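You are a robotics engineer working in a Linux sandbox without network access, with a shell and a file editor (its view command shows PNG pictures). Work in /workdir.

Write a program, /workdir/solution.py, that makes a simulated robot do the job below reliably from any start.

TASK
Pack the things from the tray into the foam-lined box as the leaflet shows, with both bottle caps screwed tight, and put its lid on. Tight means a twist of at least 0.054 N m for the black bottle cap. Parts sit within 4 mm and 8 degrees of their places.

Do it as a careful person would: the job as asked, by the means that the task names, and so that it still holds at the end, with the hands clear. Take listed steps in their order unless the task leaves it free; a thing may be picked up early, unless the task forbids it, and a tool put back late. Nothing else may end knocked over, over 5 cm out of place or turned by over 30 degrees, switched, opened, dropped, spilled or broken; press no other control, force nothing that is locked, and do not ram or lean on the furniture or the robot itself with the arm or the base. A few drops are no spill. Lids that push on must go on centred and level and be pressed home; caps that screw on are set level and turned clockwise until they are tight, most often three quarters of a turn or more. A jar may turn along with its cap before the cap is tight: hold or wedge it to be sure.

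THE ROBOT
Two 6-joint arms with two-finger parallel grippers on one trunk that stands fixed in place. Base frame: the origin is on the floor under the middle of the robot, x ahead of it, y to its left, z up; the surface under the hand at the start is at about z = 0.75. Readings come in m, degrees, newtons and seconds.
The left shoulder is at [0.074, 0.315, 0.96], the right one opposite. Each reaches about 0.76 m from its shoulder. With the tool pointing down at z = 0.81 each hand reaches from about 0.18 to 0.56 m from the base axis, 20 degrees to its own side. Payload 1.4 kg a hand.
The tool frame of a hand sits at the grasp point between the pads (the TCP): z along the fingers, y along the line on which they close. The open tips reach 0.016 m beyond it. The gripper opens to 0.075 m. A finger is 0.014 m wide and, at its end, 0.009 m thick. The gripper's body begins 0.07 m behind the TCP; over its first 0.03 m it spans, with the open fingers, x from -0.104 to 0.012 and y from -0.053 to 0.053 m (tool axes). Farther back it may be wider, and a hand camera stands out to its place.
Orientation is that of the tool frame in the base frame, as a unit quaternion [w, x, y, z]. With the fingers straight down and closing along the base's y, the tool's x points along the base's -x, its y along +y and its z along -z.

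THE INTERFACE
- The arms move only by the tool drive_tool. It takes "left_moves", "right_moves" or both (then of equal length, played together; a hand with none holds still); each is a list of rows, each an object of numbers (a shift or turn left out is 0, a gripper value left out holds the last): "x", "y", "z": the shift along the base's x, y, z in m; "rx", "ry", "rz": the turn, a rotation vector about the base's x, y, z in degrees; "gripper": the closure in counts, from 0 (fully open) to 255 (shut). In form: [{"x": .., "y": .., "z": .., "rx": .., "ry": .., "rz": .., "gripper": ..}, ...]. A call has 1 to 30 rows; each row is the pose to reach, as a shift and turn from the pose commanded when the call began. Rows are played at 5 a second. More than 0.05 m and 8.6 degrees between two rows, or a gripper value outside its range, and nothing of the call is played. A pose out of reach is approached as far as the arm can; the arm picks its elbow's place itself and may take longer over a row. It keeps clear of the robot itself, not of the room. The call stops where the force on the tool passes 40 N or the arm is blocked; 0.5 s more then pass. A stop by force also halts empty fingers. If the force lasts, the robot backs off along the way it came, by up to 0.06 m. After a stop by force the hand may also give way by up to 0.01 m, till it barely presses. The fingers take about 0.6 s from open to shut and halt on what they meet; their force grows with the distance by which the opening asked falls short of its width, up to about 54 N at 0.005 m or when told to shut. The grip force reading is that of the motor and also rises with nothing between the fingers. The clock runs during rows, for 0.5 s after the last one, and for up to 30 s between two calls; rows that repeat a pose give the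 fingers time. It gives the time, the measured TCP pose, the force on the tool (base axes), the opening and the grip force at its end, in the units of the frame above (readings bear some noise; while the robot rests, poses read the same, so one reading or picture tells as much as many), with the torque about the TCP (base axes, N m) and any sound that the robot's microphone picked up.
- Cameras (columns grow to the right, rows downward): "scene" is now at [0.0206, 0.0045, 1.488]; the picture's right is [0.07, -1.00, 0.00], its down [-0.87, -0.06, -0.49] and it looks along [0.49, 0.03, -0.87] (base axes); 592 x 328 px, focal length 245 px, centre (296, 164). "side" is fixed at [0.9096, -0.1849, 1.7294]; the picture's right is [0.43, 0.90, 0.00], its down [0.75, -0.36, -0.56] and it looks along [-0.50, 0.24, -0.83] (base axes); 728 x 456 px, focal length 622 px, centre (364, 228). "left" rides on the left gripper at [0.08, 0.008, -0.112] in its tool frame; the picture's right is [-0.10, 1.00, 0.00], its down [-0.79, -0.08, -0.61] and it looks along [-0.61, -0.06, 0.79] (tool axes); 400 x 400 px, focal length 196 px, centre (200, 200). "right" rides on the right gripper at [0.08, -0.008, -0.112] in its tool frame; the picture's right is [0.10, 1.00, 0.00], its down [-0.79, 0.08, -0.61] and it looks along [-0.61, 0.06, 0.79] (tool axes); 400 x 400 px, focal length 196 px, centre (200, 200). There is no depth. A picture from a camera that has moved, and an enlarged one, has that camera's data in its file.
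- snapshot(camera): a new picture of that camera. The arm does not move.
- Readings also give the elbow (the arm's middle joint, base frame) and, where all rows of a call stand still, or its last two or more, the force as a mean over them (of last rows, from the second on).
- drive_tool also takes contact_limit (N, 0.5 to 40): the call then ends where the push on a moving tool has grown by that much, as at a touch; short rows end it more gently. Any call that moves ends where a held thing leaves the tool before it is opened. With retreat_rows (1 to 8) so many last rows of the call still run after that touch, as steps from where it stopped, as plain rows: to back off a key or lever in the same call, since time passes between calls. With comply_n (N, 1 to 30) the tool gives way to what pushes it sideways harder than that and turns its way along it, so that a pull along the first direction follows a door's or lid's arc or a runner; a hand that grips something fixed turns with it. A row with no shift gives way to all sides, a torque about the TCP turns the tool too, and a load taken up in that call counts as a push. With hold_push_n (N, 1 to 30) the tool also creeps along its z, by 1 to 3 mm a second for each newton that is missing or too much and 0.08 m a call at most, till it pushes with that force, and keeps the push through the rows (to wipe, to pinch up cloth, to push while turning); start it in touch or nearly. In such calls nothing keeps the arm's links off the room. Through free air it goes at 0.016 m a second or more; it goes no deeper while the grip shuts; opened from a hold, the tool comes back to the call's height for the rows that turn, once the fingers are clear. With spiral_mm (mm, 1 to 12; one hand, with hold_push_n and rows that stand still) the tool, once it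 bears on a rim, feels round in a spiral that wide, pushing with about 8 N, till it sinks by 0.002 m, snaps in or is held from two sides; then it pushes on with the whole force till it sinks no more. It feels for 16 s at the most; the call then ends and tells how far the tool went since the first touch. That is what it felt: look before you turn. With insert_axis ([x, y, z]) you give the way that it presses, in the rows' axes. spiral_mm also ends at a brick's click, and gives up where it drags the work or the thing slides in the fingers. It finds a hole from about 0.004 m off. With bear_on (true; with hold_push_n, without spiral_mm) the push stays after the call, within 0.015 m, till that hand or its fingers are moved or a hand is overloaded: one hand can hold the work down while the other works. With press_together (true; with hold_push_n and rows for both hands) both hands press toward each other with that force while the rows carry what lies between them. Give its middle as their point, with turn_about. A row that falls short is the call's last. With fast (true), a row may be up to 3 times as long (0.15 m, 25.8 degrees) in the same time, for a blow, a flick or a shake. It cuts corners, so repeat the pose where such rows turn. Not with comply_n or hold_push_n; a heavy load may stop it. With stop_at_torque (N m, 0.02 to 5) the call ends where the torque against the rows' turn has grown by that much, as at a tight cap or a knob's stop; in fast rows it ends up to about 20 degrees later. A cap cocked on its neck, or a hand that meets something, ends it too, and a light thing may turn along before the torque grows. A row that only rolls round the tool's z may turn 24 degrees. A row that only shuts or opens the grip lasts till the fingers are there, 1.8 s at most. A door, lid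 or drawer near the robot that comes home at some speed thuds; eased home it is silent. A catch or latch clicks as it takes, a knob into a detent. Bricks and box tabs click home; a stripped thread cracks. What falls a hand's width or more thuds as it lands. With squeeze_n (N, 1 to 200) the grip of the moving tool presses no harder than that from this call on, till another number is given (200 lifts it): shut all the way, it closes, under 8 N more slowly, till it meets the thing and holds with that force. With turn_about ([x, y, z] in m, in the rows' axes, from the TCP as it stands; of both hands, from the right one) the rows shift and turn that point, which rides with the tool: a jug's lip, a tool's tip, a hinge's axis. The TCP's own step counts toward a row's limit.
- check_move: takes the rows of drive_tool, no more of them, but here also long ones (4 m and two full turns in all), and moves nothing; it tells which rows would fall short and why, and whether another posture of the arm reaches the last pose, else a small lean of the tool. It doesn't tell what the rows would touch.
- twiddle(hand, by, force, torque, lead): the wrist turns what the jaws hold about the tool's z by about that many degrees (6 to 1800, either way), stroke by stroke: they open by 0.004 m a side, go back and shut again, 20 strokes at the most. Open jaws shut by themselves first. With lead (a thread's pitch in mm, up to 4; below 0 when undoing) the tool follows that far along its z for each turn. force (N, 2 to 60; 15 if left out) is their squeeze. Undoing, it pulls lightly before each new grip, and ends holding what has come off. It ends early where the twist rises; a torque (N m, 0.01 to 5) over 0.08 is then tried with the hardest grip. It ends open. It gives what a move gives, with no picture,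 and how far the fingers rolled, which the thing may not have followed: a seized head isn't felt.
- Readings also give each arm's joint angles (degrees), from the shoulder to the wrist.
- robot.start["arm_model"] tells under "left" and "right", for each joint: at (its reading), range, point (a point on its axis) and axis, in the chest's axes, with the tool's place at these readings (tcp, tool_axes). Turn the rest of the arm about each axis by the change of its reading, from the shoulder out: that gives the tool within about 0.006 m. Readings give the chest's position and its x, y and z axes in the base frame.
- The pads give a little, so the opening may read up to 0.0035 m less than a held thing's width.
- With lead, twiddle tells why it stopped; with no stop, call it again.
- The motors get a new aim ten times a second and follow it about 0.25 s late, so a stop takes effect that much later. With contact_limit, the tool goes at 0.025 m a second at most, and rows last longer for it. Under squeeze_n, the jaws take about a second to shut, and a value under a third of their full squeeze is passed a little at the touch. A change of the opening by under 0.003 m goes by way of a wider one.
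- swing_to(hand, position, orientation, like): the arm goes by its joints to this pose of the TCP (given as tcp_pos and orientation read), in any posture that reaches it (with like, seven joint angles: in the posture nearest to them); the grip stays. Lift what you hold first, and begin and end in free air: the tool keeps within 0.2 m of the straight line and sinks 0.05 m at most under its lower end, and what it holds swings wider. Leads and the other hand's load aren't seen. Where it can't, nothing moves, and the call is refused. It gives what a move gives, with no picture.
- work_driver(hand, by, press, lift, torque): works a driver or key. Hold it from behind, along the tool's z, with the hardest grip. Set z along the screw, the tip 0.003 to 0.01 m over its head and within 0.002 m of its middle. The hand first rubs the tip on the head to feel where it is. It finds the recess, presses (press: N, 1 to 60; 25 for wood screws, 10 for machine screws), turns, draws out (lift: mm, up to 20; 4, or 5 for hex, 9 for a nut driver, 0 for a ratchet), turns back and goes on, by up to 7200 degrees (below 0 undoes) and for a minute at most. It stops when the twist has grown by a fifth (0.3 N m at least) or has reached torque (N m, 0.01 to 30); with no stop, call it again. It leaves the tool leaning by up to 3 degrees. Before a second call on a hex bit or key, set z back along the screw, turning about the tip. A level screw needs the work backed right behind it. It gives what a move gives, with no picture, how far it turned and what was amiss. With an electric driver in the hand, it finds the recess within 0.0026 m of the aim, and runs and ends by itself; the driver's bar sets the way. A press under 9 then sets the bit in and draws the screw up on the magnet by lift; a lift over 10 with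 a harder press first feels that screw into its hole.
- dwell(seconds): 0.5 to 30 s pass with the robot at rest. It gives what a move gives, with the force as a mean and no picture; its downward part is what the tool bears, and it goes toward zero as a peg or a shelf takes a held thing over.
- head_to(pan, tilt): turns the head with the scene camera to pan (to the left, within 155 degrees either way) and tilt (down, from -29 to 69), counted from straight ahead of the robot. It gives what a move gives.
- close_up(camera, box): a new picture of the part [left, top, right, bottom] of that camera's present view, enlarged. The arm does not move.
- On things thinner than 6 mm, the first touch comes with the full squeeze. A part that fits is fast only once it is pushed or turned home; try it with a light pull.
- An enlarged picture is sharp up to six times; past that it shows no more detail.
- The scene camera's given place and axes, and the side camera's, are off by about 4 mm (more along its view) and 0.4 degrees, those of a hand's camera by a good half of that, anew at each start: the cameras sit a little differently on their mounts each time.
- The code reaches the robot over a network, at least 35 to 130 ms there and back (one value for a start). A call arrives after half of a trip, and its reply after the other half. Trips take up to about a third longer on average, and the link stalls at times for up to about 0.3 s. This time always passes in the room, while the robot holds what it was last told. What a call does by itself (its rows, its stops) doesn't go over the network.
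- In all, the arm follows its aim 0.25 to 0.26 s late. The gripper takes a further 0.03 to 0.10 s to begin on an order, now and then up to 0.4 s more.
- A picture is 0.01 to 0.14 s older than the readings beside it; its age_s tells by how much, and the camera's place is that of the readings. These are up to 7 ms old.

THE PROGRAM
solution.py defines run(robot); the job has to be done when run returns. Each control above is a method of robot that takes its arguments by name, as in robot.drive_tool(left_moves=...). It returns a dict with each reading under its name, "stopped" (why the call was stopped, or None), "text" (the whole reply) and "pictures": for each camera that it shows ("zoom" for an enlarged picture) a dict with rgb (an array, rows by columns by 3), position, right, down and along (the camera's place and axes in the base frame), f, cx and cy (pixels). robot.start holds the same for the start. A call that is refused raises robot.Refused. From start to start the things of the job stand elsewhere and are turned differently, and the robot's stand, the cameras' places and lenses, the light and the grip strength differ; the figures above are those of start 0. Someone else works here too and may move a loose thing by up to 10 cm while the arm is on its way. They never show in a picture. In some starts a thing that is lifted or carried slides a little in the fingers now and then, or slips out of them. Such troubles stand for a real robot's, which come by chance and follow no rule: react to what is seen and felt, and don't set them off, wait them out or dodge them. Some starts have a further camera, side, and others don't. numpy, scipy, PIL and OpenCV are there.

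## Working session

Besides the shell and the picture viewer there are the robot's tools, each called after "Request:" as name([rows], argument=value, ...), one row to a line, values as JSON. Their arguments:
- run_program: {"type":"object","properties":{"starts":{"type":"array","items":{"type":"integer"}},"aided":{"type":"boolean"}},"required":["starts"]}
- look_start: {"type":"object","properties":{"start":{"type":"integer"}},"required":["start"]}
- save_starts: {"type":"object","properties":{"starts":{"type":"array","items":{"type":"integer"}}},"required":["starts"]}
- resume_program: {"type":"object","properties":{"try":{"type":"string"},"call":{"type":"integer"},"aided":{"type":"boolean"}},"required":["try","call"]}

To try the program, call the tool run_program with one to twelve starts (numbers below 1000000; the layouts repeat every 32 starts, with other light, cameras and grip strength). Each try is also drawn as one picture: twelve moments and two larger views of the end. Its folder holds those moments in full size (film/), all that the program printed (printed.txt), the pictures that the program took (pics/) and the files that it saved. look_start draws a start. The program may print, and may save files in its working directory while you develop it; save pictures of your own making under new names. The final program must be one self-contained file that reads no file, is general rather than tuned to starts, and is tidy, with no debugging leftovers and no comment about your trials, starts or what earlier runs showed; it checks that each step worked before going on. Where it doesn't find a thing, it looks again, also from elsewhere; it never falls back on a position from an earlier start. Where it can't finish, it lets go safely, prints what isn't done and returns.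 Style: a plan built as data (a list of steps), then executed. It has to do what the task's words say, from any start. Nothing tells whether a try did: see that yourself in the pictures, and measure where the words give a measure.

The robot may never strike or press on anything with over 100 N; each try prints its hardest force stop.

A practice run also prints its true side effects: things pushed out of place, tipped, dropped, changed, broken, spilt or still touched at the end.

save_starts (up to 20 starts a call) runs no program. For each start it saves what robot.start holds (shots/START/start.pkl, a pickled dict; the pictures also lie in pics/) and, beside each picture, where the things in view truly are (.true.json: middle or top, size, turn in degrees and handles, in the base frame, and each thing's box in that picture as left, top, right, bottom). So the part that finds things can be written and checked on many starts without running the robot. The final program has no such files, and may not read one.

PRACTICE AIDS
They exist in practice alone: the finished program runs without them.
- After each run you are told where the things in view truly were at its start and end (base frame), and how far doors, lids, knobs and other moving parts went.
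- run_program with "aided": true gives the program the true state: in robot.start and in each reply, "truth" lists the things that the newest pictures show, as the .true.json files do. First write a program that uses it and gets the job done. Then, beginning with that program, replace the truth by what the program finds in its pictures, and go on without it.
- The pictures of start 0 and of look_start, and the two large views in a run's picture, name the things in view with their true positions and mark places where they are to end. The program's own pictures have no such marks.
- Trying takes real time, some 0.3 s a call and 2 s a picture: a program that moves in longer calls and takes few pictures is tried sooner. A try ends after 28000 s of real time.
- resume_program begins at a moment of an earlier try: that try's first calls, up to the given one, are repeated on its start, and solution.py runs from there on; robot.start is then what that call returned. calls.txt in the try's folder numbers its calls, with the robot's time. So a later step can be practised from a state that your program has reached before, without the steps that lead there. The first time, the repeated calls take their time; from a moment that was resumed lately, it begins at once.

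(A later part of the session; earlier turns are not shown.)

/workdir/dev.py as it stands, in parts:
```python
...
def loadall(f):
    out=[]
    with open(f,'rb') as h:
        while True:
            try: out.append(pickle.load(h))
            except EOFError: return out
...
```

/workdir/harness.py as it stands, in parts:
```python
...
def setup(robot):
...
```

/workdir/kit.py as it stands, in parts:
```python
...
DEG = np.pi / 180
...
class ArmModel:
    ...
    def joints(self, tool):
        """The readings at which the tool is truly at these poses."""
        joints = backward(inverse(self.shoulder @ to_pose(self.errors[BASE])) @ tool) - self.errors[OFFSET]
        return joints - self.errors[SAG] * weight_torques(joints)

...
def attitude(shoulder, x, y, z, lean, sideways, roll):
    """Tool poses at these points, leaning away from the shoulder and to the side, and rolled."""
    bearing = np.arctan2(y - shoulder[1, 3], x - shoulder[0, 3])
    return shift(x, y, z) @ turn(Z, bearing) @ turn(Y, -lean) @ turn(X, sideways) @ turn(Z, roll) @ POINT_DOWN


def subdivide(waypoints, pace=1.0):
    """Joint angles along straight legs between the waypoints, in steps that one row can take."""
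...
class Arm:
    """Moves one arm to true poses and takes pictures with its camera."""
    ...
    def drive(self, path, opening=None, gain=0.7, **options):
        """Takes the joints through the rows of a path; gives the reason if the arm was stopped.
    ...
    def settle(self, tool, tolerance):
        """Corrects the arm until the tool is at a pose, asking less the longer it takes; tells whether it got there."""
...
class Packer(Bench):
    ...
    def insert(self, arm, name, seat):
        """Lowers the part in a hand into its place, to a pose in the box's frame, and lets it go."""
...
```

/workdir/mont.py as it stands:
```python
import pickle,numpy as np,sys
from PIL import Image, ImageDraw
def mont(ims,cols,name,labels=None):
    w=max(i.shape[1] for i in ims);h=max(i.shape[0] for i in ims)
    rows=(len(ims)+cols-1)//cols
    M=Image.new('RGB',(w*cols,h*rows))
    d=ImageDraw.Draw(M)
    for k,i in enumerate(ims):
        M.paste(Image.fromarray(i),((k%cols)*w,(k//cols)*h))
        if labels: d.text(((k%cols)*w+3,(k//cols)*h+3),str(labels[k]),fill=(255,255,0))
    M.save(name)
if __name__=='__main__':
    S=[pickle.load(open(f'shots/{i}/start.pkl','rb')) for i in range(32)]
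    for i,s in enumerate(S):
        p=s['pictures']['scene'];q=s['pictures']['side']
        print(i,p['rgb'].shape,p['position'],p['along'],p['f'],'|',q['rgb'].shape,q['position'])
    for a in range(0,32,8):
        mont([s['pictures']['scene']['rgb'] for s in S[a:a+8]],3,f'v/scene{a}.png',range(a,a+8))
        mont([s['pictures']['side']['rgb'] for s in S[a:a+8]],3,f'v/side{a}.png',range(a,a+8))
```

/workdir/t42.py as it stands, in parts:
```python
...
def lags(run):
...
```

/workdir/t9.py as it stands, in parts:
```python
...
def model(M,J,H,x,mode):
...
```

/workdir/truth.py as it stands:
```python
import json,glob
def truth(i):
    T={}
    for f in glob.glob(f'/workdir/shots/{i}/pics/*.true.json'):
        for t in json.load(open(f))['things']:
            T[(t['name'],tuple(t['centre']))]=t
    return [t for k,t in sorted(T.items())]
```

```bash
cd /workdir; cat > t47.py <<'E'
from t42 import *
L=lags(sys.argv[1]);p=None
for a in sys.argv[2:]:
    n0,n1=map(int,a.split('-'))
    for p,d in zip(L,L[1:]):
        if n0<=d['n']<=n1: print(d['n'],'daim',((d['path'][-1]-d['path'][0])/DEG).round(2),'dq',((d['q']-p['q'])/DEG).round(2),'raw',(np.array(d['raw'])-p['raw']).round(1),d['raw'])
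E
python t47.py 025_start96 511-518 ; python t47.py 025_start97 544-548; python - <<'E'
import sys;sys.path.insert(0,'/workdir')
from dev import *
rec=loadall('/workdir/runs/025_start96/rec.pkl')
for n,name,k,r in rec[515:518]: print(n,name,k,r['text'])
E
```

```text
511 daim [-0.19 -0.16  1.38 -1.3   0.29  0.5 ] dq [-0.1   0.36  0.74 -1.03  0.16  0.24] raw [ 0.1  0.4  0.   0.7 -1.   0.1  0.1] [38.8, 46.0, 0.0, 66.4, 55.0, 79.9, -50.3]
512 daim [-0.17  0.02  0.08 -0.09  0.04  0.2 ] dq [-0.16  0.05  0.37 -0.22  0.05  0.13] raw [ 0.2  0.   0.   0.4 -0.2  0.   0.2] [39.0, 46.0, 0.0, 66.8, 54.8, 79.9, -50.1]
513 daim [-0.   -0.03 -0.59  0.21 -0.02  0.09] dq [-0.05  0.07 -0.41  0.4   0.07  0.53] raw [ 0.   0.1  0.  -0.2  0.2  0.2  0.6] [39.0, 46.1, 0.0, 66.6, 55.0, 80.1, -49.5]
514 daim [ 0.13 -0.24  0.22 -0.3  -0.19 -0.72] dq [ 0.01 -0.04  0.38 -0.65  0.03 -0.47] raw [ 0.  -0.1  0.   0.3 -0.6 -0.1 -0.6] [39.0, 46.0, 0.0, 66.9, 54.4, 80.0, -50.1]
515 daim [ 0.12 -0.23 -0.35  0.6  -0.21 -0.01] dq [ 0.14  0.08 -0.2   0.38 -0.12 -0.15] raw [-0.1  0.   0.  -0.1  0.2  0.   0. ] [38.9, 46.0, 0.0, 66.8, 54.6, 80.0, -50.1]
516 daim [ 0.11 -0.18 -0.06  0.01 -0.04  0.29] dq [-0.1  -0.02 -1.26  0.91  0.11  0.12] raw [ 0.1  0.   0.  -1.2  0.9  0.   0.1] [39.0, 46.0, 0.0, 65.6, 55.5, 80.0, -50.0]
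517 daim [ 0.11 -0.11  1.16 -0.92 -0.05  0.29] dq [ 0.23 -0.13  1.49 -1.08 -0.33  0.11] raw [-0.2  0.   0.   1.2 -0.8 -0.2  0.1] [38.8, 46.0, 0.0, 66.8, 54.7, 79.8, -49.9]
518 daim [-0.07 -0.02 -0.59  0.32  0.34  0.  ] dq [-0.01 -0.06 -0.11  0.04  0.1   0.01] raw [ 0.  -0.1  0.   0.1 -0.1  0.  -0.1] [38.8, 45.9, 0.0, 66.9, 54.6, 79.8, -50.0]
544 daim [ 0.14  1.27  4.83 -6.04  0.07  0.77] dq [-0.04  1.39  3.79 -5.09 -0.04  0.36] raw [ 0.1  1.3  0.   4.1 -5.3  0.1  0.5] [0.9, 72.4, 0.0, 36.0, 46.9, 50.1, -53.4]
545 daim [ 0.08 -0.03  0.   -0.    0.    0.  ] dq [ 0.14  0.15 -0.3   0.28  0.13 -0.05] raw [-0.2  0.   0.   0.   0.   0.   0. ] [0.7, 72.4, 0.0, 36.0, 46.9, 50.1, -53.4]
546 daim [ 0.11 -0.47  0.37 -0.38  0.04  0.  ] dq [-0.    0.96 -1.67  1.07 -0.12 -0.1 ] raw [ 0.   0.7  0.  -1.3  0.8  0.   0. ] [0.7, 73.1, 0.0, 34.7, 47.7, 50.1, -53.4]
548 daim [0. 0. 0. 0. 0. 0.] dq [-0.01 -0.84  2.64 -2.11  0.02  0.5 ] raw [ 0.  -0.6  0.   2.3 -1.8  0.   0.4] [0.7, 72.5, 0.0, 37.0, 45.9, 50.1, -53.0]
515 drive_tool {'left_moves': [{'x': -0.00012992799580224812, 'y': 0.0006222233785731501, 'z': 0.003279987585879107, 'rx': -0.1488232773496977, 'ry': 0.13395957709541031, 'rz': 0.05054708278402972}]} t: 786.9
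left_tcp_pos: [0.4396, -0.0007, 0.8594]
left_orientation: [0.116, 0.701, 0.699, -0.076]
left_ft_force: [-1.2, 1.0, -4.1]
left_ft_torque: [0.08, -0.07, 0.0]
left_opening: 0.0226
left_finger_force: 26.5
left_joint angles: [38.9, 46.0, 0.0, 66.8, 54.6, 80.0, -50.1]
left_elbow: [0.2226, 0.1704, 1.1443]
right_tcp_pos: [0.2377, -0.5562, 0.9596]
right_orientation: [0.115, 0.456, 0.88, -0.062]
right_ft_force: [0.2, 0.2, 0.2]
right_ft_torque: [-0.01, -0.02, -0.02]
right_opening: 0.0
right_finger_force: 41.0
right_joint angles: [-55.2, 4.5, 0.0, 103.9, 56.7, 90.1, -0.3]
right_elbow: [0.0841, -0.3346, 1.2216]
left joints allow a turn about the tool's z of: [60.0, -170.0]
chest position: [0.0, 0.0001, 0.9601]
chest axes: [[1.0, 0.0, 0.0], [0.0, 1.0, 0.0], [0.0, 0.0, 1.0]]
516 drive_tool {'left_moves': [{'x': 0.0006916398851394279, 'y': 0.0003563185297812965, 'z': 0.0017227601066429343, 'rx': -0.19777782812286232, 'ry': -0.06025096701452615, 'rz': 0.37816994468458}]} t: 787.7
left_tcp_pos: [0.441, -0.0026, 0.8652]
left_orientation: [0.119, 0.701, 0.699, -0.075]
left_ft_force: [3.2, -2.0, -3.0]
left_ft_torque: [0.14, -0.03, -0.02]
left_opening: 0.0226
left_finger_force: 26.6
left_joint angles: [39.0, 46.0, 0.0, 65.6, 55.5, 80.0, -50.0]
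left_elbow: [0.2226, 0.1704, 1.1443]
right_tcp_pos: [0.2377, -0.5562, 0.9596]
right_orientation: [0.115, 0.456, 0.88, -0.062]
right_ft_force: [-0.1, 0.3, 0.3]
right_ft_torque: [0.02, -0.05, 0.01]
right_opening: 0.0
right_finger_force: 41.5
right_joint angles: [-55.2, 4.5, 0.0, 103.9, 56.7, 90.1, -0.3]
right_elbow: [0.0841, -0.3346, 1.2216]
left joints allow a turn about the tool's z of: [60.0, -170.0]
chest position: [0.0, 0.0001, 0.9601]
chest axes: [[1.0, 0.0, 0.0], [0.0, 1.0, 0.0], [0.0, 0.0, 1.0]]
517 drive_tool {'left_moves': [{'x': -0.0008666562294806779, 'y': 0.0015958412089748242, 'z': -0.004342761155583963, 'rx': 0.023688920513391484, 'ry': 0.22147806184849111, 'rz': 0.37709555818026735}]} t: 788.5
left_tcp_pos: [0.4396, -0.0003, 0.8596]
left_orientation: [0.117, 0.699, 0.701, -0.078]
left_ft_force: [0.7, -1.0, -2.2]
left_ft_torque: [0.09, 0.04, -0.01]
left_opening: 0.0226
left_finger_force: 27.1
left_joint angles: [38.8, 46.0, 0.0, 66.8, 54.7, 79.8, -49.9]
left_elbow: [0.2247, 0.1692, 1.1407]
right_tcp_pos: [0.2377, -0.5562, 0.9596]
right_orientation: [0.115, 0.456, 0.88, -0.062]
right_ft_force: [0.1, 0.5, 0.3]
right_ft_torque: [0.0, -0.07, -0.06]
right_opening: 0.0
right_finger_force: 42.1
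right_joint angles: [-55.2, 4.5, 0.0, 103.9, 56.7, 90.1, -0.3]
right_elbow: [0.0841, -0.3346, 1.2216]
left joints allow a turn about the tool's z of: [60.0, -170.0]
chest position: [0.0, 0.0001, 0.9601]
chest axes: [[1.0, 0.0, 0.0], [0.0, 1.0, 0.0], [0.0, 0.0, 1.0]]
```

```bash
cd /workdir; cat > solution.py <<'E'
from harness import *
def run(robot):
    R,LOG=setup(robot);arm=Arm(R,'left')
    for r in (0.47,0.36):
        tool=attitude(arm.model.shoulder,0.06+r,0.3,0.93,15*DEG,0,0)
        arm.drive(subdivide([arm.joints,arm.model.joints(tool)]));arm.settle(tool,0.003)
        LOG('joints',arm.joints/DEG)
        def series(name,f,n=14):
            P=[];Q=[]
            for i in range(n):
                rep=f(i);P.append(rep['left_tcp_pos']);Q.append(rep['left_joint angles'])
            P=np.array(P)*1000;Q=np.array(Q)
            LOG(name,'sd',P.std(0).round(2),Q.std(0).round(2));LOG('   x',(P[:,0]-P[:,0].mean()).round(1));LOG('   y',(P[:,1]-P[:,1].mean()).round(1));LOG('   z',(P[:,2]-P[:,2].mean()).round(1))
        d=lambda rows,**k:R.drive_tool(left_moves=rows,**k)
        series('zero',lambda i:d([{'x':0}]))
        series('tiny',lambda i:d([{'x':1e-5*(-1)**i}]))
        series('tiny3',lambda i:d([{'x':1e-5*(-1)**i}]*3))
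        series('hop',lambda i:d([{'z':0.015},{'z':0.015},{'z':0.007},{'z':0}]))
        series('hop rep',lambda i:d([{'z':0.015},{'z':0.015},{'z':0.007},{'z':0},{'z':0},{'z':0}]))
        series('hop zero',lambda i:(d([{'z':0.015},{'z':0.015},{'z':0.007},{'z':0}]),d([{'x':0}]))[1])
        series('hop contact',lambda i:(d([{'z':0.015},{'z':0.015}]),d([{'z':-0.015}],contact_limit=30))[1])
        series('hop2',lambda i:(d([{'z':0.015},{'z':0.015}]),d([{'z':-0.015}]))[1])
E
echo ok
```

```text
ok
```

Request:
run_program(starts=[96])

```text
start 96: the program crashed; ended at 0 s after 0 calls; force stops 0; side effects: none; picture: runs/026_start96/film.png
truly, at the start (base frame, m): foam-lined travel box middle [0.38, 0.036, 0.795], turned -90.0 degrees; brown bath oil bottle middle [0.295, 0.238, 0.785], turned 89.0 degrees; teal mouthwash bottle middle [0.342, 0.413, 0.785], turned 140.0 degrees; blue travel battery middle [0.573, 0.435, 0.787], turned -90.0 degrees; blue travel battery middle [0.573, 0.295, 0.787], turned -90.0 degrees; pink soap carton middle [0.524, 0.235, 0.782], turned -162.0 degrees; black travel adaptor middle [0.499, 0.549, 0.781], turned 159.0 degrees; white mat heater middle [0.652, 0.357, 0.786], turned -157.0 degrees; orange cube charger middle [0.445, 0.33, 0.782], turned -90.0 degrees; white cable reel middle [0.505, 0.36, 0.784], turned -24.0 degrees; red cable reel middle [0.401, 0.465, 0.784], turned -5.0 degrees; white shower gel tube middle [0.354, 0.253, 0.792], turned -157.0 degrees; green hand cream tube middle [0.531, 0.311, 0.792], turned -68.0 degrees; yellow plaster carton middle [0.33, 0.315, 0.779], turned -179.0 degrees; purple cotton bud carton middle [0.489, 0.447, 0.79], turned -107.0 degrees; beige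 thread carton middle [0.392, 0.378, 0.777], turned -1.0 degrees
truly, at the end (base frame, m): foam-lined travel box middle [0.38, 0.036, 0.795], turned -90.0 degrees; brown bath oil bottle middle [0.295, 0.238, 0.785], turned 89.0 degrees; teal mouthwash bottle middle [0.342, 0.413, 0.785], turned 140.0 degrees; blue travel battery middle [0.573, 0.435, 0.787], turned -90.0 degrees; blue travel battery middle [0.573, 0.295, 0.787], turned -90.0 degrees; pink soap carton middle [0.524, 0.235, 0.782], turned -162.0 degrees; black travel adaptor middle [0.499, 0.549, 0.781], turned 159.0 degrees; white mat heater middle [0.652, 0.357, 0.786], turned -157.0 degrees; orange cube charger middle [0.445, 0.33, 0.782], turned -90.0 degrees; white cable reel middle [0.505, 0.36, 0.784], turned -24.0 degrees; red cable reel middle [0.401, 0.465, 0.784], turned -5.0 degrees; white shower gel tube middle [0.354, 0.253, 0.792], turned -157.0 degrees; green hand cream tube middle [0.531, 0.311, 0.792], turned -68.0 degrees; yellow plaster carton middle [0.33, 0.315, 0.779], turned -179.0 degrees; purple cotton bud carton middle [0.489, 0.447, 0.79], turned -107.0 degrees; beige thread carton middle [0.392, 0.378, 0.777], turned -1.0 degrees
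Traceback (most recent call last):
  File "solution.py", line 1, in <module>
    from harness import *
ModuleNotFoundError: No module named 'harness'
```

```bash
cd /workdir; cut -c1-170 runs/026_start96/log.txt
```

```text
cut: runs/026_start96/log.txt: No such file or directory
```

```bash
cd /workdir; cat runs/025_start96/solution.py; sed -i '1s/^/import sys;sys.path.insert(0,"\/workdir")\n/' solution.py; head -3 solution.py
```

```text
import sys
sys.path.insert(0,'/workdir')
from harness import *
def run(robot):
    full(robot)
import sys;sys.path.insert(0,"/workdir")
from harness import *
def run(robot):
```

Request:
run_program(starts=[96])

```text
start 96: the program ran to its end; ended at 350 s after 310 calls; force stops 0; side effects: none; picture: runs/027_start96/film.png
truly, at the start (base frame, m): foam-lined travel box middle [0.38, 0.036, 0.795], turned -90.0 degrees; brown bath oil bottle middle [0.295, 0.238, 0.785], turned 89.0 degrees; teal mouthwash bottle middle [0.342, 0.413, 0.785], turned 140.0 degrees; blue travel battery middle [0.573, 0.435, 0.787], turned -90.0 degrees; blue travel battery middle [0.573, 0.295, 0.787], turned -90.0 degrees; pink soap carton middle [0.524, 0.235, 0.782], turned -162.0 degrees; black travel adaptor middle [0.499, 0.549, 0.781], turned 159.0 degrees; white mat heater middle [0.652, 0.357, 0.786], turned -157.0 degrees; orange cube charger middle [0.445, 0.33, 0.782], turned -90.0 degrees; white cable reel middle [0.505, 0.36, 0.784], turned -24.0 degrees; red cable reel middle [0.401, 0.465, 0.784], turned -5.0 degrees; white shower gel tube middle [0.354, 0.253, 0.792], turned -157.0 degrees; green hand cream tube middle [0.531, 0.311, 0.792], turned -68.0 degrees; yellow plaster carton middle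 [0.33, 0.315, 0.779], turned -179.0 degrees; purple cotton bud carton middle [0.489, 0.447, 0.79], turned -107.0 degrees; beige thread carton middle [0.392, 0.378, 0.777], turned -1.0 degrees
truly, at the end (base frame, m): foam-lined travel box middle [0.38, 0.036, 0.795], turned -90.0 degrees; brown bath oil bottle middle [0.295, 0.238, 0.785], turned 89.0 degrees; teal mouthwash bottle middle [0.342, 0.413, 0.785], turned 140.0 degrees; blue travel battery middle [0.573, 0.435, 0.787], turned -90.0 degrees; blue travel battery middle [0.573, 0.295, 0.787], turned -90.0 degrees; pink soap carton middle [0.524, 0.235, 0.782], turned -162.0 degrees; black travel adaptor middle [0.499, 0.549, 0.781], turned 159.0 degrees; white mat heater middle [0.652, 0.357, 0.786], turned -157.0 degrees; orange cube charger middle [0.445, 0.33, 0.782], turned -90.0 degrees; white cable reel middle [0.505, 0.36, 0.784], turned -24.0 degrees; red cable reel middle [0.401, 0.465, 0.784], turned -5.0 degrees; white shower gel tube middle [0.354, 0.253, 0.792], turned -157.0 degrees; green hand cream tube middle [0.531, 0.311, 0.792], turned -68.0 degrees; yellow plaster carton middle [0.33, 0.315, 0.779], turned -179.0 degrees; purple cotton bud carton middle [0.489, 0.447, 0.79], turned -107.0 degrees; beige thread carton middle [0.392, 0.378, 0.777], turned -1.0 degrees
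```

```bash
cd /workdir; cut -c1-170 runs/027_start96/log.txt
```

```text
[1 3s 1c] joints [ -0.127  42.161 -32.802 -25.096  -0.013   0.278]
[15 14s 1c] zero sd [0. 0. 0.] [0.   0.04 0.   0.05 0.   0.   0.  ]
[15 14s 1c]    x [-0. -0. -0. -0. -0. -0. -0. -0. -0. -0. -0. -0. -0. -0.]
[15 14s 1c]    y [0. 0. 0. 0. 0. 0. 0. 0. 0. 0. 0. 0. 0. 0.]
[15 14s 1c]    z [0. 0. 0. 0. 0. 0. 0. 0. 0. 0. 0. 0. 0. 0.]
[29 26s 1c] tiny sd [0.04 0.   0.03] [0. 0. 0. 0. 0. 0. 0.]
[29 26s 1c]    x [-0.1 -0.1 -0.1  0.   0.   0.   0.   0.   0.   0.   0.   0.   0.   0. ]
[29 26s 1c]    y [0. 0. 0. 0. 0. 0. 0. 0. 0. 0. 0. 0. 0. 0.]
[29 26s 1c]    z [ 0.1 -0.  -0.  -0.  -0.  -0.  -0.  -0.  -0.  -0.  -0.  -0.  -0.  -0. ]
[43 43s 1c] tiny3 sd [0.   0.05 0.06] [0. 0. 0. 0. 0. 0. 0.]
[43 43s 1c]    x [0. 0. 0. 0. 0. 0. 0. 0. 0. 0. 0. 0. 0. 0.]
[43 43s 1c]    y [ 0.   0.   0.   0.   0.   0.   0.   0.  -0.1 -0.1 -0.1 -0.1 -0.1 -0.1]
[43 43s 1c]    z [ 0.1  0.   0.   0.   0.   0.   0.   0.   0.   0.  -0.1 -0.1 -0.1 -0.1]
[57 63s 1c] hop sd [0.57 0.51 1.38] [0.07 0.15 0.   0.26 0.14 0.   0.03]
[57 63s 1c]    x [-1.2 -0.3  0.4  0.3  0.  -0.6  0.8  0.7  0.8  0.2 -0.5  0.  -0.4 -0.4]
[57 63s 1c]    y [-0.8 -0.8 -0.1 -0.5  0.1 -0.4 -0.4 -0.4  0.1  0.2  0.7  0.9  0.5  0.2]
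[57 63s 1c]    z [ 0.3  1.3  3.1 -0.3 -1.1 -1.4  0.9  1.8  0.1 -1.7 -1.5  0.9 -0.5 -1.4]
[71 88s 1c] hop rep sd [0.59 0.35 1.56] [0.05 0.09 0.   0.31 0.19 0.   0.  ]
[71 88s 1c]    x [ 0.3 -0.2 -0.1 -0.2  0.2 -0.1  0.1 -0.1  0.3  1.2 -0.1 -1.3 -1.   0.6]
[71 88s 1c]    y [-0.4  0.5  0.2 -0.   0.4 -0.1 -0.  -0.  -0.   0.4  0.2 -0.9 -0.1  0.2]
[71 88s 1c]    z [ 1.8 -0.7 -0.8 -1.  -0.7 -0.6 -1.  -1.2  0.6  4.3  0.6 -2.1 -0.5  1.3]
[99 119s 1c] hop zero sd [0.54 0.31 1.15] [0.04 0.09 0.   0.24 0.15 0.   0.  ]
[99 119s 1c]    x [-0.4  0.7  0.3  0.3 -0.1 -0.9  0.5 -0.4  1.3 -0.3 -0.5  0.1  0.1 -0.2]
[99 119s 1c]    y [-0.1  0.1  0.2  0.  -0.9  0.2  0.2 -0.1  0.4 -0.3 -0.3  0.2  0.2 -0.1]
[99 119s 1c]    z [ 0.   2.1 -0.9 -0.2 -0.2 -1.9  0.3 -1.1  2.1 -0.5 -1.3  1.2 -0.4  0.5]
[127 150s 1c] hop contact sd [0.86 0.65 1.8 ] [0.08 0.18 0.   0.39 0.2  0.03 0.03]
[127 150s 1c]    x [-0.4  1.7 -0.4  1.7 -0.1 -1.2  0.1 -0.   0.4  0.5 -0.4 -1.2 -0.7  0.6]
[127 150s 1c]    y [-0.6 -0.3 -1.  -0.5 -1.2 -0.4  0.9  0.2 -0.1  0.3  0.6  0.3  0.5  1. ]
[127 150s 1c]    z [ 1.1  3.7 -2.2  2.  -1.5 -1.3  1.  -1.9  0.9 -0.  -1.6 -1.8 -0.6  2.4]
[155 176s 1c] hop2 sd [0.76 0.57 1.88] [0.08 0.17 0.   0.43 0.23 0.03 0.05]
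[155 176s 1c]    x [ 0.6  1.  -0.1 -0.8 -0.4 -0.5 -1.3 -0.7 -1.1  0.8  0.3  0.3  0.3  1.2]
[155 176s 1c]    y [-0.7 -0.2 -0.4  0.4 -0.3 -0.3 -0.5  0.5  1.1  0.9 -0.6 -0.5  0.   0.6]
[155 176s 1c]    z [-1.2 -0.9  0.  -2.5  0.6 -0.6 -2.3 -1.3 -1.5  4.2  2.1  1.9 -1.1  2.1]
[156 177s 1c] joints [ -0.005  16.192   7.095 -38.174  -0.043  -0.363]
[170 189s 1c] zero sd [0.05 0.05 0.04] [0.   0.   0.   0.05 0.03 0.   0.  ]
[170 189s 1c]    x [ 0.   0.   0.   0.   0.   0.   0.  -0.1 -0.1 -0.1 -0.1 -0.1 -0.1 -0.1]
[170 189s 1c]    y [-0.1 -0.1 -0.1 -0.1  0.   0.   0.   0.   0.   0.   0.   0.   0.   0. ]
[170 189s 1c]    z [-0.1 -0.1 -0.1  0.   0.   0.   0.   0.   0.   0.   0.   0.   0.   0. ]
[184 200s 1c] tiny sd [0.03 0.   0.  ] [0. 0. 0. 0. 0. 0. 0.]
[184 200s 1c]    x [ 0.1  0.1 -0.  -0.  -0.  -0.  -0.  -0.  -0.  -0.  -0.  -0.  -0.  -0. ]
[184 200s 1c]    y [0. 0. 0. 0. 0. 0. 0. 0. 0. 0. 0. 0. 0. 0.]
[184 200s 1c]    z [0. 0. 0. 0. 0. 0. 0. 0. 0. 0. 0. 0. 0. 0.]
[198 217s 1c] tiny3 sd [0.03 0.   0.05] [0.   0.04 0.   0.03 0.   0.   0.  ]
[198 217s 1c]    x [ 0.1 -0.  -0.  -0.  -0.  -0.  -0.  -0.  -0.  -0.  -0.  -0.  -0.  -0. ]
[198 217s 1c]    y [0. 0. 0. 0. 0. 0. 0. 0. 0. 0. 0. 0. 0. 0.]
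[198 217s 1c]    z [-0.1 -0.  -0.  -0.  -0.  -0.  -0.  -0.  -0.  -0.  -0.  -0.   0.1  0.1]
[212 237s 1c] hop sd [0.64 0.4  0.61] [0.08 0.09 0.   0.19 0.12 0.   0.  ]
[212 237s 1c]    x [ 0.1 -0.   0.5  0.2  0.4 -0.6 -1.  -1.  -0.6  0.3  0.3  1.4  0.5 -0.3]
[212 237s 1c]    y [-0.3 -0.5 -0.5 -0.7 -0.1  0.2  0.3 -0.1  0.2  0.1  0.6  0.7  0.3  0.2]
[212 237s 1c]    z [-0.2 -0.1 -0.2  0.6  0.5 -0.9 -0.8  0.   0.4  0.4  0.3  1.   0.  -1.3]
[226 262s 1c] hop rep sd [0.66 0.27 0.68] [0.05 0.05 0.   0.16 0.09 0.   0.03]
[226 262s 1c]    x [ 0.7 -0.7  0.  -0.3 -0.3 -0.4  1.5 -0.3  0.1 -0.8 -0.8  0.9 -0.2  0.6]
[226 262s 1c]    y [ 0.3  0.3 -0.1 -0.4 -0.3 -0.2 -0.1 -0.2 -0.3 -0.2  0.2  0.3  0.4  0.3]
[226 262s 1c]    z [ 0.1 -1.5  0.1  0.1 -0.7 -0.1  1.2  0.4 -0.1 -0.7 -0.4  1.   0.1  0.6]
[254 293s 1c] hop zero sd [0.54 0.36 0.69] [0.07 0.04 0.   0.16 0.09 0.03 0.05]
[254 293s 1c]    x [-0.9 -1.  -0.3  0.6  0.5  0.1 -0.6 -0.3  0.2  0.  -0.1 -0.1  0.8  0.6]
[254 293s 1c]    y [ 0.3 -0.8 -0.5 -0.3  0.   0.1  0.3  0.2  0.2 -0.1  0.5  0.3 -0.5 -0.1]
[254 293s 1c]    z [-0.8 -0.9  0.1  1.   0.1  0.2 -1.3 -0.5  0.6  0.1 -0.   0.3  1.3  0.1]
[282 324s 1c] hop contact sd [0.73 0.52 0.76] [0.1  0.07 0.   0.2  0.08 0.04 0.06]
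[282 324s 1c]    x [ 0.2  0.3 -0.4  0.4  1.2 -0.4  0.2 -1.1 -0.7  1.2 -0.2 -0.4 -1.4  0.4]
[282 324s 1c]    y [-0.1 -0.  -0.8 -0.3 -0.5 -0.2 -0.7 -0.1  0.1  0.6 -0.1  1.   0.8  0.5]
[282 324s 1c]    z [-0.   0.2 -0.4  0.9  1.3 -0.4  0.3 -0.8 -0.4  0.9 -0.9  0.4 -1.5  0.6]
[310 350s 1c] hop2 sd [0.55 0.52 0.95] [0.08 0.06 0.   0.15 0.15 0.05 0.03]
[310 350s 1c]    x [-0.6 -0.2 -1.3  0.4  0.3  0.1  0.1  0.4  0.8  0.8 -0.3 -0.4  0.5 -0.1]
[310 350s 1c]    y [-0.6 -0.7  0.8  0.4 -0.2 -0.1 -0.5 -0.3  0.  -0.3 -0.3 -0.4  0.5  1.1]
[310 350s 1c]    z [-0.8  0.8 -0.4  2.   0.9  1.4  0.6 -0.9 -0.  -0.  -1.1 -1.3 -0.5 -0.2]
```

```bash
cd /workdir; cat > solution.py <<'E'
import sys;sys.path.insert(0,"/workdir")
from harness import *
def run(robot):
    R,LOG=setup(robot);arm=Arm(R,'left')
    for r in (0.47,):
        tool=attitude(arm.model.shoulder,0.06+r,0.3,0.93,15*DEG,0,0)
        arm.drive(subdivide([arm.joints,arm.model.joints(tool)]));arm.settle(tool,0.003)
        LOG('joints',arm.joints/DEG)
        def series(name,f,n=10):
            P=[];Q=[]
            for i in range(n):
                rep=f(i);P.append(rep['left_tcp_pos']);Q.append(rep['left_joint angles'])
            P=np.array(P)*1000;Q=np.array(Q)
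            LOG(name,'sd',P.std(0).round(2),Q.std(0).round(2));LOG('   x',(P[:,0]-P[:,0].mean()).round(1));LOG('   y',(P[:,1]-P[:,1].mean()).round(1));LOG('   z',(P[:,2]-P[:,2].mean()).round(1))
        d=lambda rows,**k:R.drive_tool(left_moves=rows,**k)
        for s in (0.1,0.2,0.4,0.8,1.6,3.2):
            series('z step %.1f'%s,lambda i:d([{'z':s*1e-3*(-1)**i}]))
        for s in (0.2,0.5):
            series('y creep %.1f'%s,lambda i:d([{'y':s*1e-3}]))
        series('slow hop .4',lambda i:d([{'z':z*1e-3} for z in [16,16,16,*np.arange(10,-0.01,-0.4)]]))
        series('slow hop 1',lambda i:d([{'z':z*1e-3} for z in [16,16,16,*np.arange(15,-0.01,-1)]]))
        series('ease hop',lambda i:d([{'z':z*1e-3} for z in [16,16,8,4,2,1,.5,.2,0]]))
        series('creep down',lambda i:d([{'z':-z*1e-3} for z in np.arange(1,6)*0.3]),14)
E
echo ok
```

```text
ok
```

Request:
run_program(starts=[96])

```text
start 96: the program ran to its end; ended at 225 s after 126 calls; force stops 0; side effects: none; picture: runs/028_start96/film.png
truly, at the start (base frame, m): foam-lined travel box middle [0.38, 0.036, 0.795], turned -90.0 degrees; brown bath oil bottle middle [0.295, 0.238, 0.785], turned 89.0 degrees; teal mouthwash bottle middle [0.342, 0.413, 0.785], turned 140.0 degrees; blue travel battery middle [0.573, 0.435, 0.787], turned -90.0 degrees; blue travel battery middle [0.573, 0.295, 0.787], turned -90.0 degrees; pink soap carton middle [0.524, 0.235, 0.782], turned -162.0 degrees; black travel adaptor middle [0.499, 0.549, 0.781], turned 159.0 degrees; white mat heater middle [0.652, 0.357, 0.786], turned -157.0 degrees; orange cube charger middle [0.445, 0.33, 0.782], turned -90.0 degrees; white cable reel middle [0.505, 0.36, 0.784], turned -24.0 degrees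; red cable reel middle [0.401, 0.465, 0.784], turned -5.0 degrees; white shower gel tube middle [0.354, 0.253, 0.792], turned -157.0 degrees; green hand cream tube middle [0.531, 0.311, 0.792], turned -68.0 degrees; yellow plaster carton middle [0.33, 0.315, 0.779], turned -179.0 degrees; purple cotton bud carton middle [0.489, 0.447, 0.79], turned -107.0 degrees; beige thread carton middle [0.392, 0.378, 0.777], turned -1.0 degrees
truly, at the end (base frame, m): foam-lined travel box middle [0.38, 0.036, 0.795], turned -90.0 degrees; brown bath oil bottle middle [0.295, 0.238, 0.785], turned 89.0 degrees; teal mouthwash bottle middle [0.342, 0.413, 0.785], turned 140.0 degrees; blue travel battery middle [0.573, 0.435, 0.787], turned -90.0 degrees; blue travel battery middle [0.573, 0.295, 0.787], turned -90.0 degrees; pink soap carton middle [0.524, 0.235, 0.782], turned -162.0 degrees; black travel adaptor middle [0.499, 0.549, 0.781], turned 159.0 degrees; white mat heater middle [0.652, 0.357, 0.786], turned -157.0 degrees; orange cube charger middle [0.445, 0.33, 0.782], turned -90.0 degrees; white cable reel middle [0.505, 0.36, 0.784], turned -24.0 degrees; red cable reel middle [0.401, 0.465, 0.784], turned -5.0 degrees; white shower gel tube middle [0.354, 0.253, 0.792], turned -157.0 degrees; green hand cream tube middle [0.531, 0.311, 0.792], turned -68.0 degrees; yellow plaster carton middle [0.33, 0.315, 0.779], turned -179.0 degrees; purple cotton bud carton middle [0.489, 0.447, 0.79], turned -107.0 degrees; beige thread carton middle [0.392, 0.378, 0.777], turned -1.0 degrees
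```

```bash
cd /workdir; cut -c1-170 runs/028_start96/log.txt
```

```text
[2 4s 1c] joints [  0.017  43.056 -33.953 -24.549  -0.217   0.101]
[12 12s 1c] z step 0.1 sd [0.28 0.89 0.11] [0.11 0.   0.   0.05 0.1  0.   0.05]
[12 12s 1c]    x [-0.4 -0.3 -0.4  0.1  0.1  0.1  0.1  0.1  0.1  0.4]
[12 12s 1c]    y [-1.4 -1.4 -0.6 -0.  -0.  -0.   0.1  1.1  1.1  1.1]
[12 12s 1c]    z [-0.1 -0.1  0.1  0.   0.   0.  -0.1  0.2  0.1 -0.2]
[22 20s 1c] z step 0.2 sd [0.66 0.17 1.44] [0.05 0.   0.   0.32 0.15 0.03 0.05]
[22 20s 1c]    x [ 0.8  0.8  0.8  0.8 -0.5 -0.6 -0.6 -0.6 -0.5 -0.5]
[22 20s 1c]    y [ 0.2 -0.2 -0.2 -0.2  0.   0.   0.2  0.2 -0.2 -0.2]
[22 20s 1c]    z [ 1.7  1.8  1.8  1.7 -1.1 -1.2 -1.2 -1.2 -1.2 -1.2]
[32 28s 1c] z step 0.4 sd [0.32 0.4  0.31] [0.07 0.03 0.   0.04 0.05 0.   0.05]
[32 28s 1c]    x [-0.6 -0.6 -0.1  0.1  0.1  0.3  0.3  0.2  0.2  0.2]
[32 28s 1c]    y [ 0.2  0.2 -0.5  0.3  0.3 -0.6 -0.7  0.3  0.3  0.3]
[32 28s 1c]    z [-0.6 -0.6  0.2  0.   0.1 -0.1  0.2  0.2  0.2  0.2]
[42 36s 1c] z step 0.8 sd [0.13 0.23 0.06] [0.05 0.   0.   0.   0.   0.   0.  ]
[42 36s 1c]    x [-0.2 -0.2 -0.1  0.  -0.1  0.1  0.1  0.1  0.1  0.2]
[42 36s 1c]    y [-0.2 -0.2 -0.2 -0.2 -0.1  0.5  0.2  0.2  0.2 -0. ]
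[42 36s 1c]    z [ 0.1  0.1  0.1  0.1 -0.  -0.1 -0.  -0.  -0.  -0. ]
[52 45s 1c] z step 1.6 sd [0.31 0.21 0.83] [0.04 0.03 0.   0.13 0.11 0.   0.  ]
[52 45s 1c]    x [-0.2 -0.  -0.6 -0.3  0.2  0.5 -0.   0.2  0.2  0.3]
[52 45s 1c]    y [ 0.  -0.4 -0.1  0.  -0.3  0.2 -0.1  0.3  0.   0.2]
[52 45s 1c]    z [ 0.1 -0.9 -0.8 -1.6  0.3  0.2  0.4  1.   1.1  0.6]
[62 53s 1c] z step 3.2 sd [0.29 0.56 0.94] [0.08 0.13 0.   0.21 0.2  0.05 0.13]
[62 53s 1c]    x [-0.4  0.2 -0.1  0.1  0.   0.2 -0.6  0.3 -0.3  0.2]
[62 53s 1c]    y [ 0.4 -0.3 -1.1 -0.5  0.1  0.6  0.4 -0.4  0.7  0.5]
[62 53s 1c]    z [-0.2 -0.6  1.6 -0.8  1.1  0.3  1.  -1.1 -0.6 -1.2]
[72 61s 1c] y creep 0.2 sd [0.6  0.25 1.17] [0.05 0.   0.   0.24 0.1  0.   0.05]
[72 61s 1c]    x [ 0.6  0.5  0.5  0.5  0.5  0.5 -0.7 -0.7 -0.7 -0.7]
[72 61s 1c]    y [-0.2 -0.2 -0.2 -0.2 -0.2 -0.2  0.2  0.2  0.4  0.4]
[72 61s 1c]    z [ 1.   1.   1.   1.   0.9  0.9 -1.3 -1.4 -1.5 -1.5]
[82 69s 1c] y creep 0.5 sd [0.16 1.44 0.12] [0.17 0.   0.   0.   0.   0.   0.17]
[82 69s 1c]    x [ 0.2  0.2  0.2 -0.2 -0.2 -0.2  0.1  0.1  0.1  0.1]
[82 69s 1c]    y [-1.8 -1.8 -1.7 -0.3 -0.5 -0.2  1.   0.9  1.4  2.7]
[82 69s 1c]    z [-0.2 -0.2 -0.2  0.   0.1  0.1 -0.1  0.   0.   0.1]
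[92 133s 1c] slow hop .4 sd [0.42 0.32 0.9 ] [0.04 0.08 0.   0.21 0.1  0.03 0.03]
[92 133s 1c]    x [ 0.4  0.8  0.3 -0.4  0.1 -0.5 -0.4 -0.5  0.1 -0.3]
[92 133s 1c]    y [-0.3 -0.  -0.   0.1 -0.1  0.6  0.4  0.3 -0.4 -0.4]
[92 133s 1c]    z [ 0.4  1.3 -0.4 -1.3  0.5 -1.5  0.  -0.4  1.3 -0.1]
[102 178s 1c] slow hop 1 sd [0.51 0.43 0.78] [0.03 0.11 0.   0.31 0.15 0.   0.05]
[102 178s 1c]    x [-0.4  0.1 -0.5 -0.1 -0.3 -0.   1.1  0.7 -0.4  0. ]
[102 178s 1c]    y [ 0.5  0.3 -0.2  0.3 -1.1  0.3  0.1 -0.2  0.  -0.2]
[102 178s 1c]    z [-1.   0.7 -0.4 -0.5  0.1 -0.2  1.4  0.6 -1.3  0.4]
[112 202s 1c] ease hop sd [0.38 0.19 0.73] [0.03 0.09 0.   0.16 0.06 0.   0.  ]
[112 202s 1c]    x [ 0.2 -0.9  0.2  0.6 -0.3  0.1 -0.1 -0.   0.3 -0.1]
[112 202s 1c]    y [-0.  -0.3 -0.2  0.2 -0.2  0.1  0.1  0.3  0.1  0.2]
[112 202s 1c]    z [-0.6 -0.3 -0.   1.5 -1.   0.3  0.3  0.4  0.7 -0.9]
[126 224s 1c] creep down sd [0.48 0.46 5.82] [0.07 0.15 0.   1.54 1.46 0.   0.  ]
[126 224s 1c]    x [-0.2  0.2 -0.4 -0.1 -0.   1.   0.4  0.7 -0.5 -0.3 -0.4 -0.6 -0.3  0.6]
[126 224s 1c]    y [-0.9  0.4  0.1  0.3  0.3  0.6  0.4 -0.6  0.3 -0.2 -0.8  0.3  0.2  0.2]
[126 224s 1c]    z [ 8.9  7.8  5.8  5.3  3.9  3.8  1.3 -1.  -3.6 -3.7 -6.4 -5.9 -8.3 -8.3]
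```

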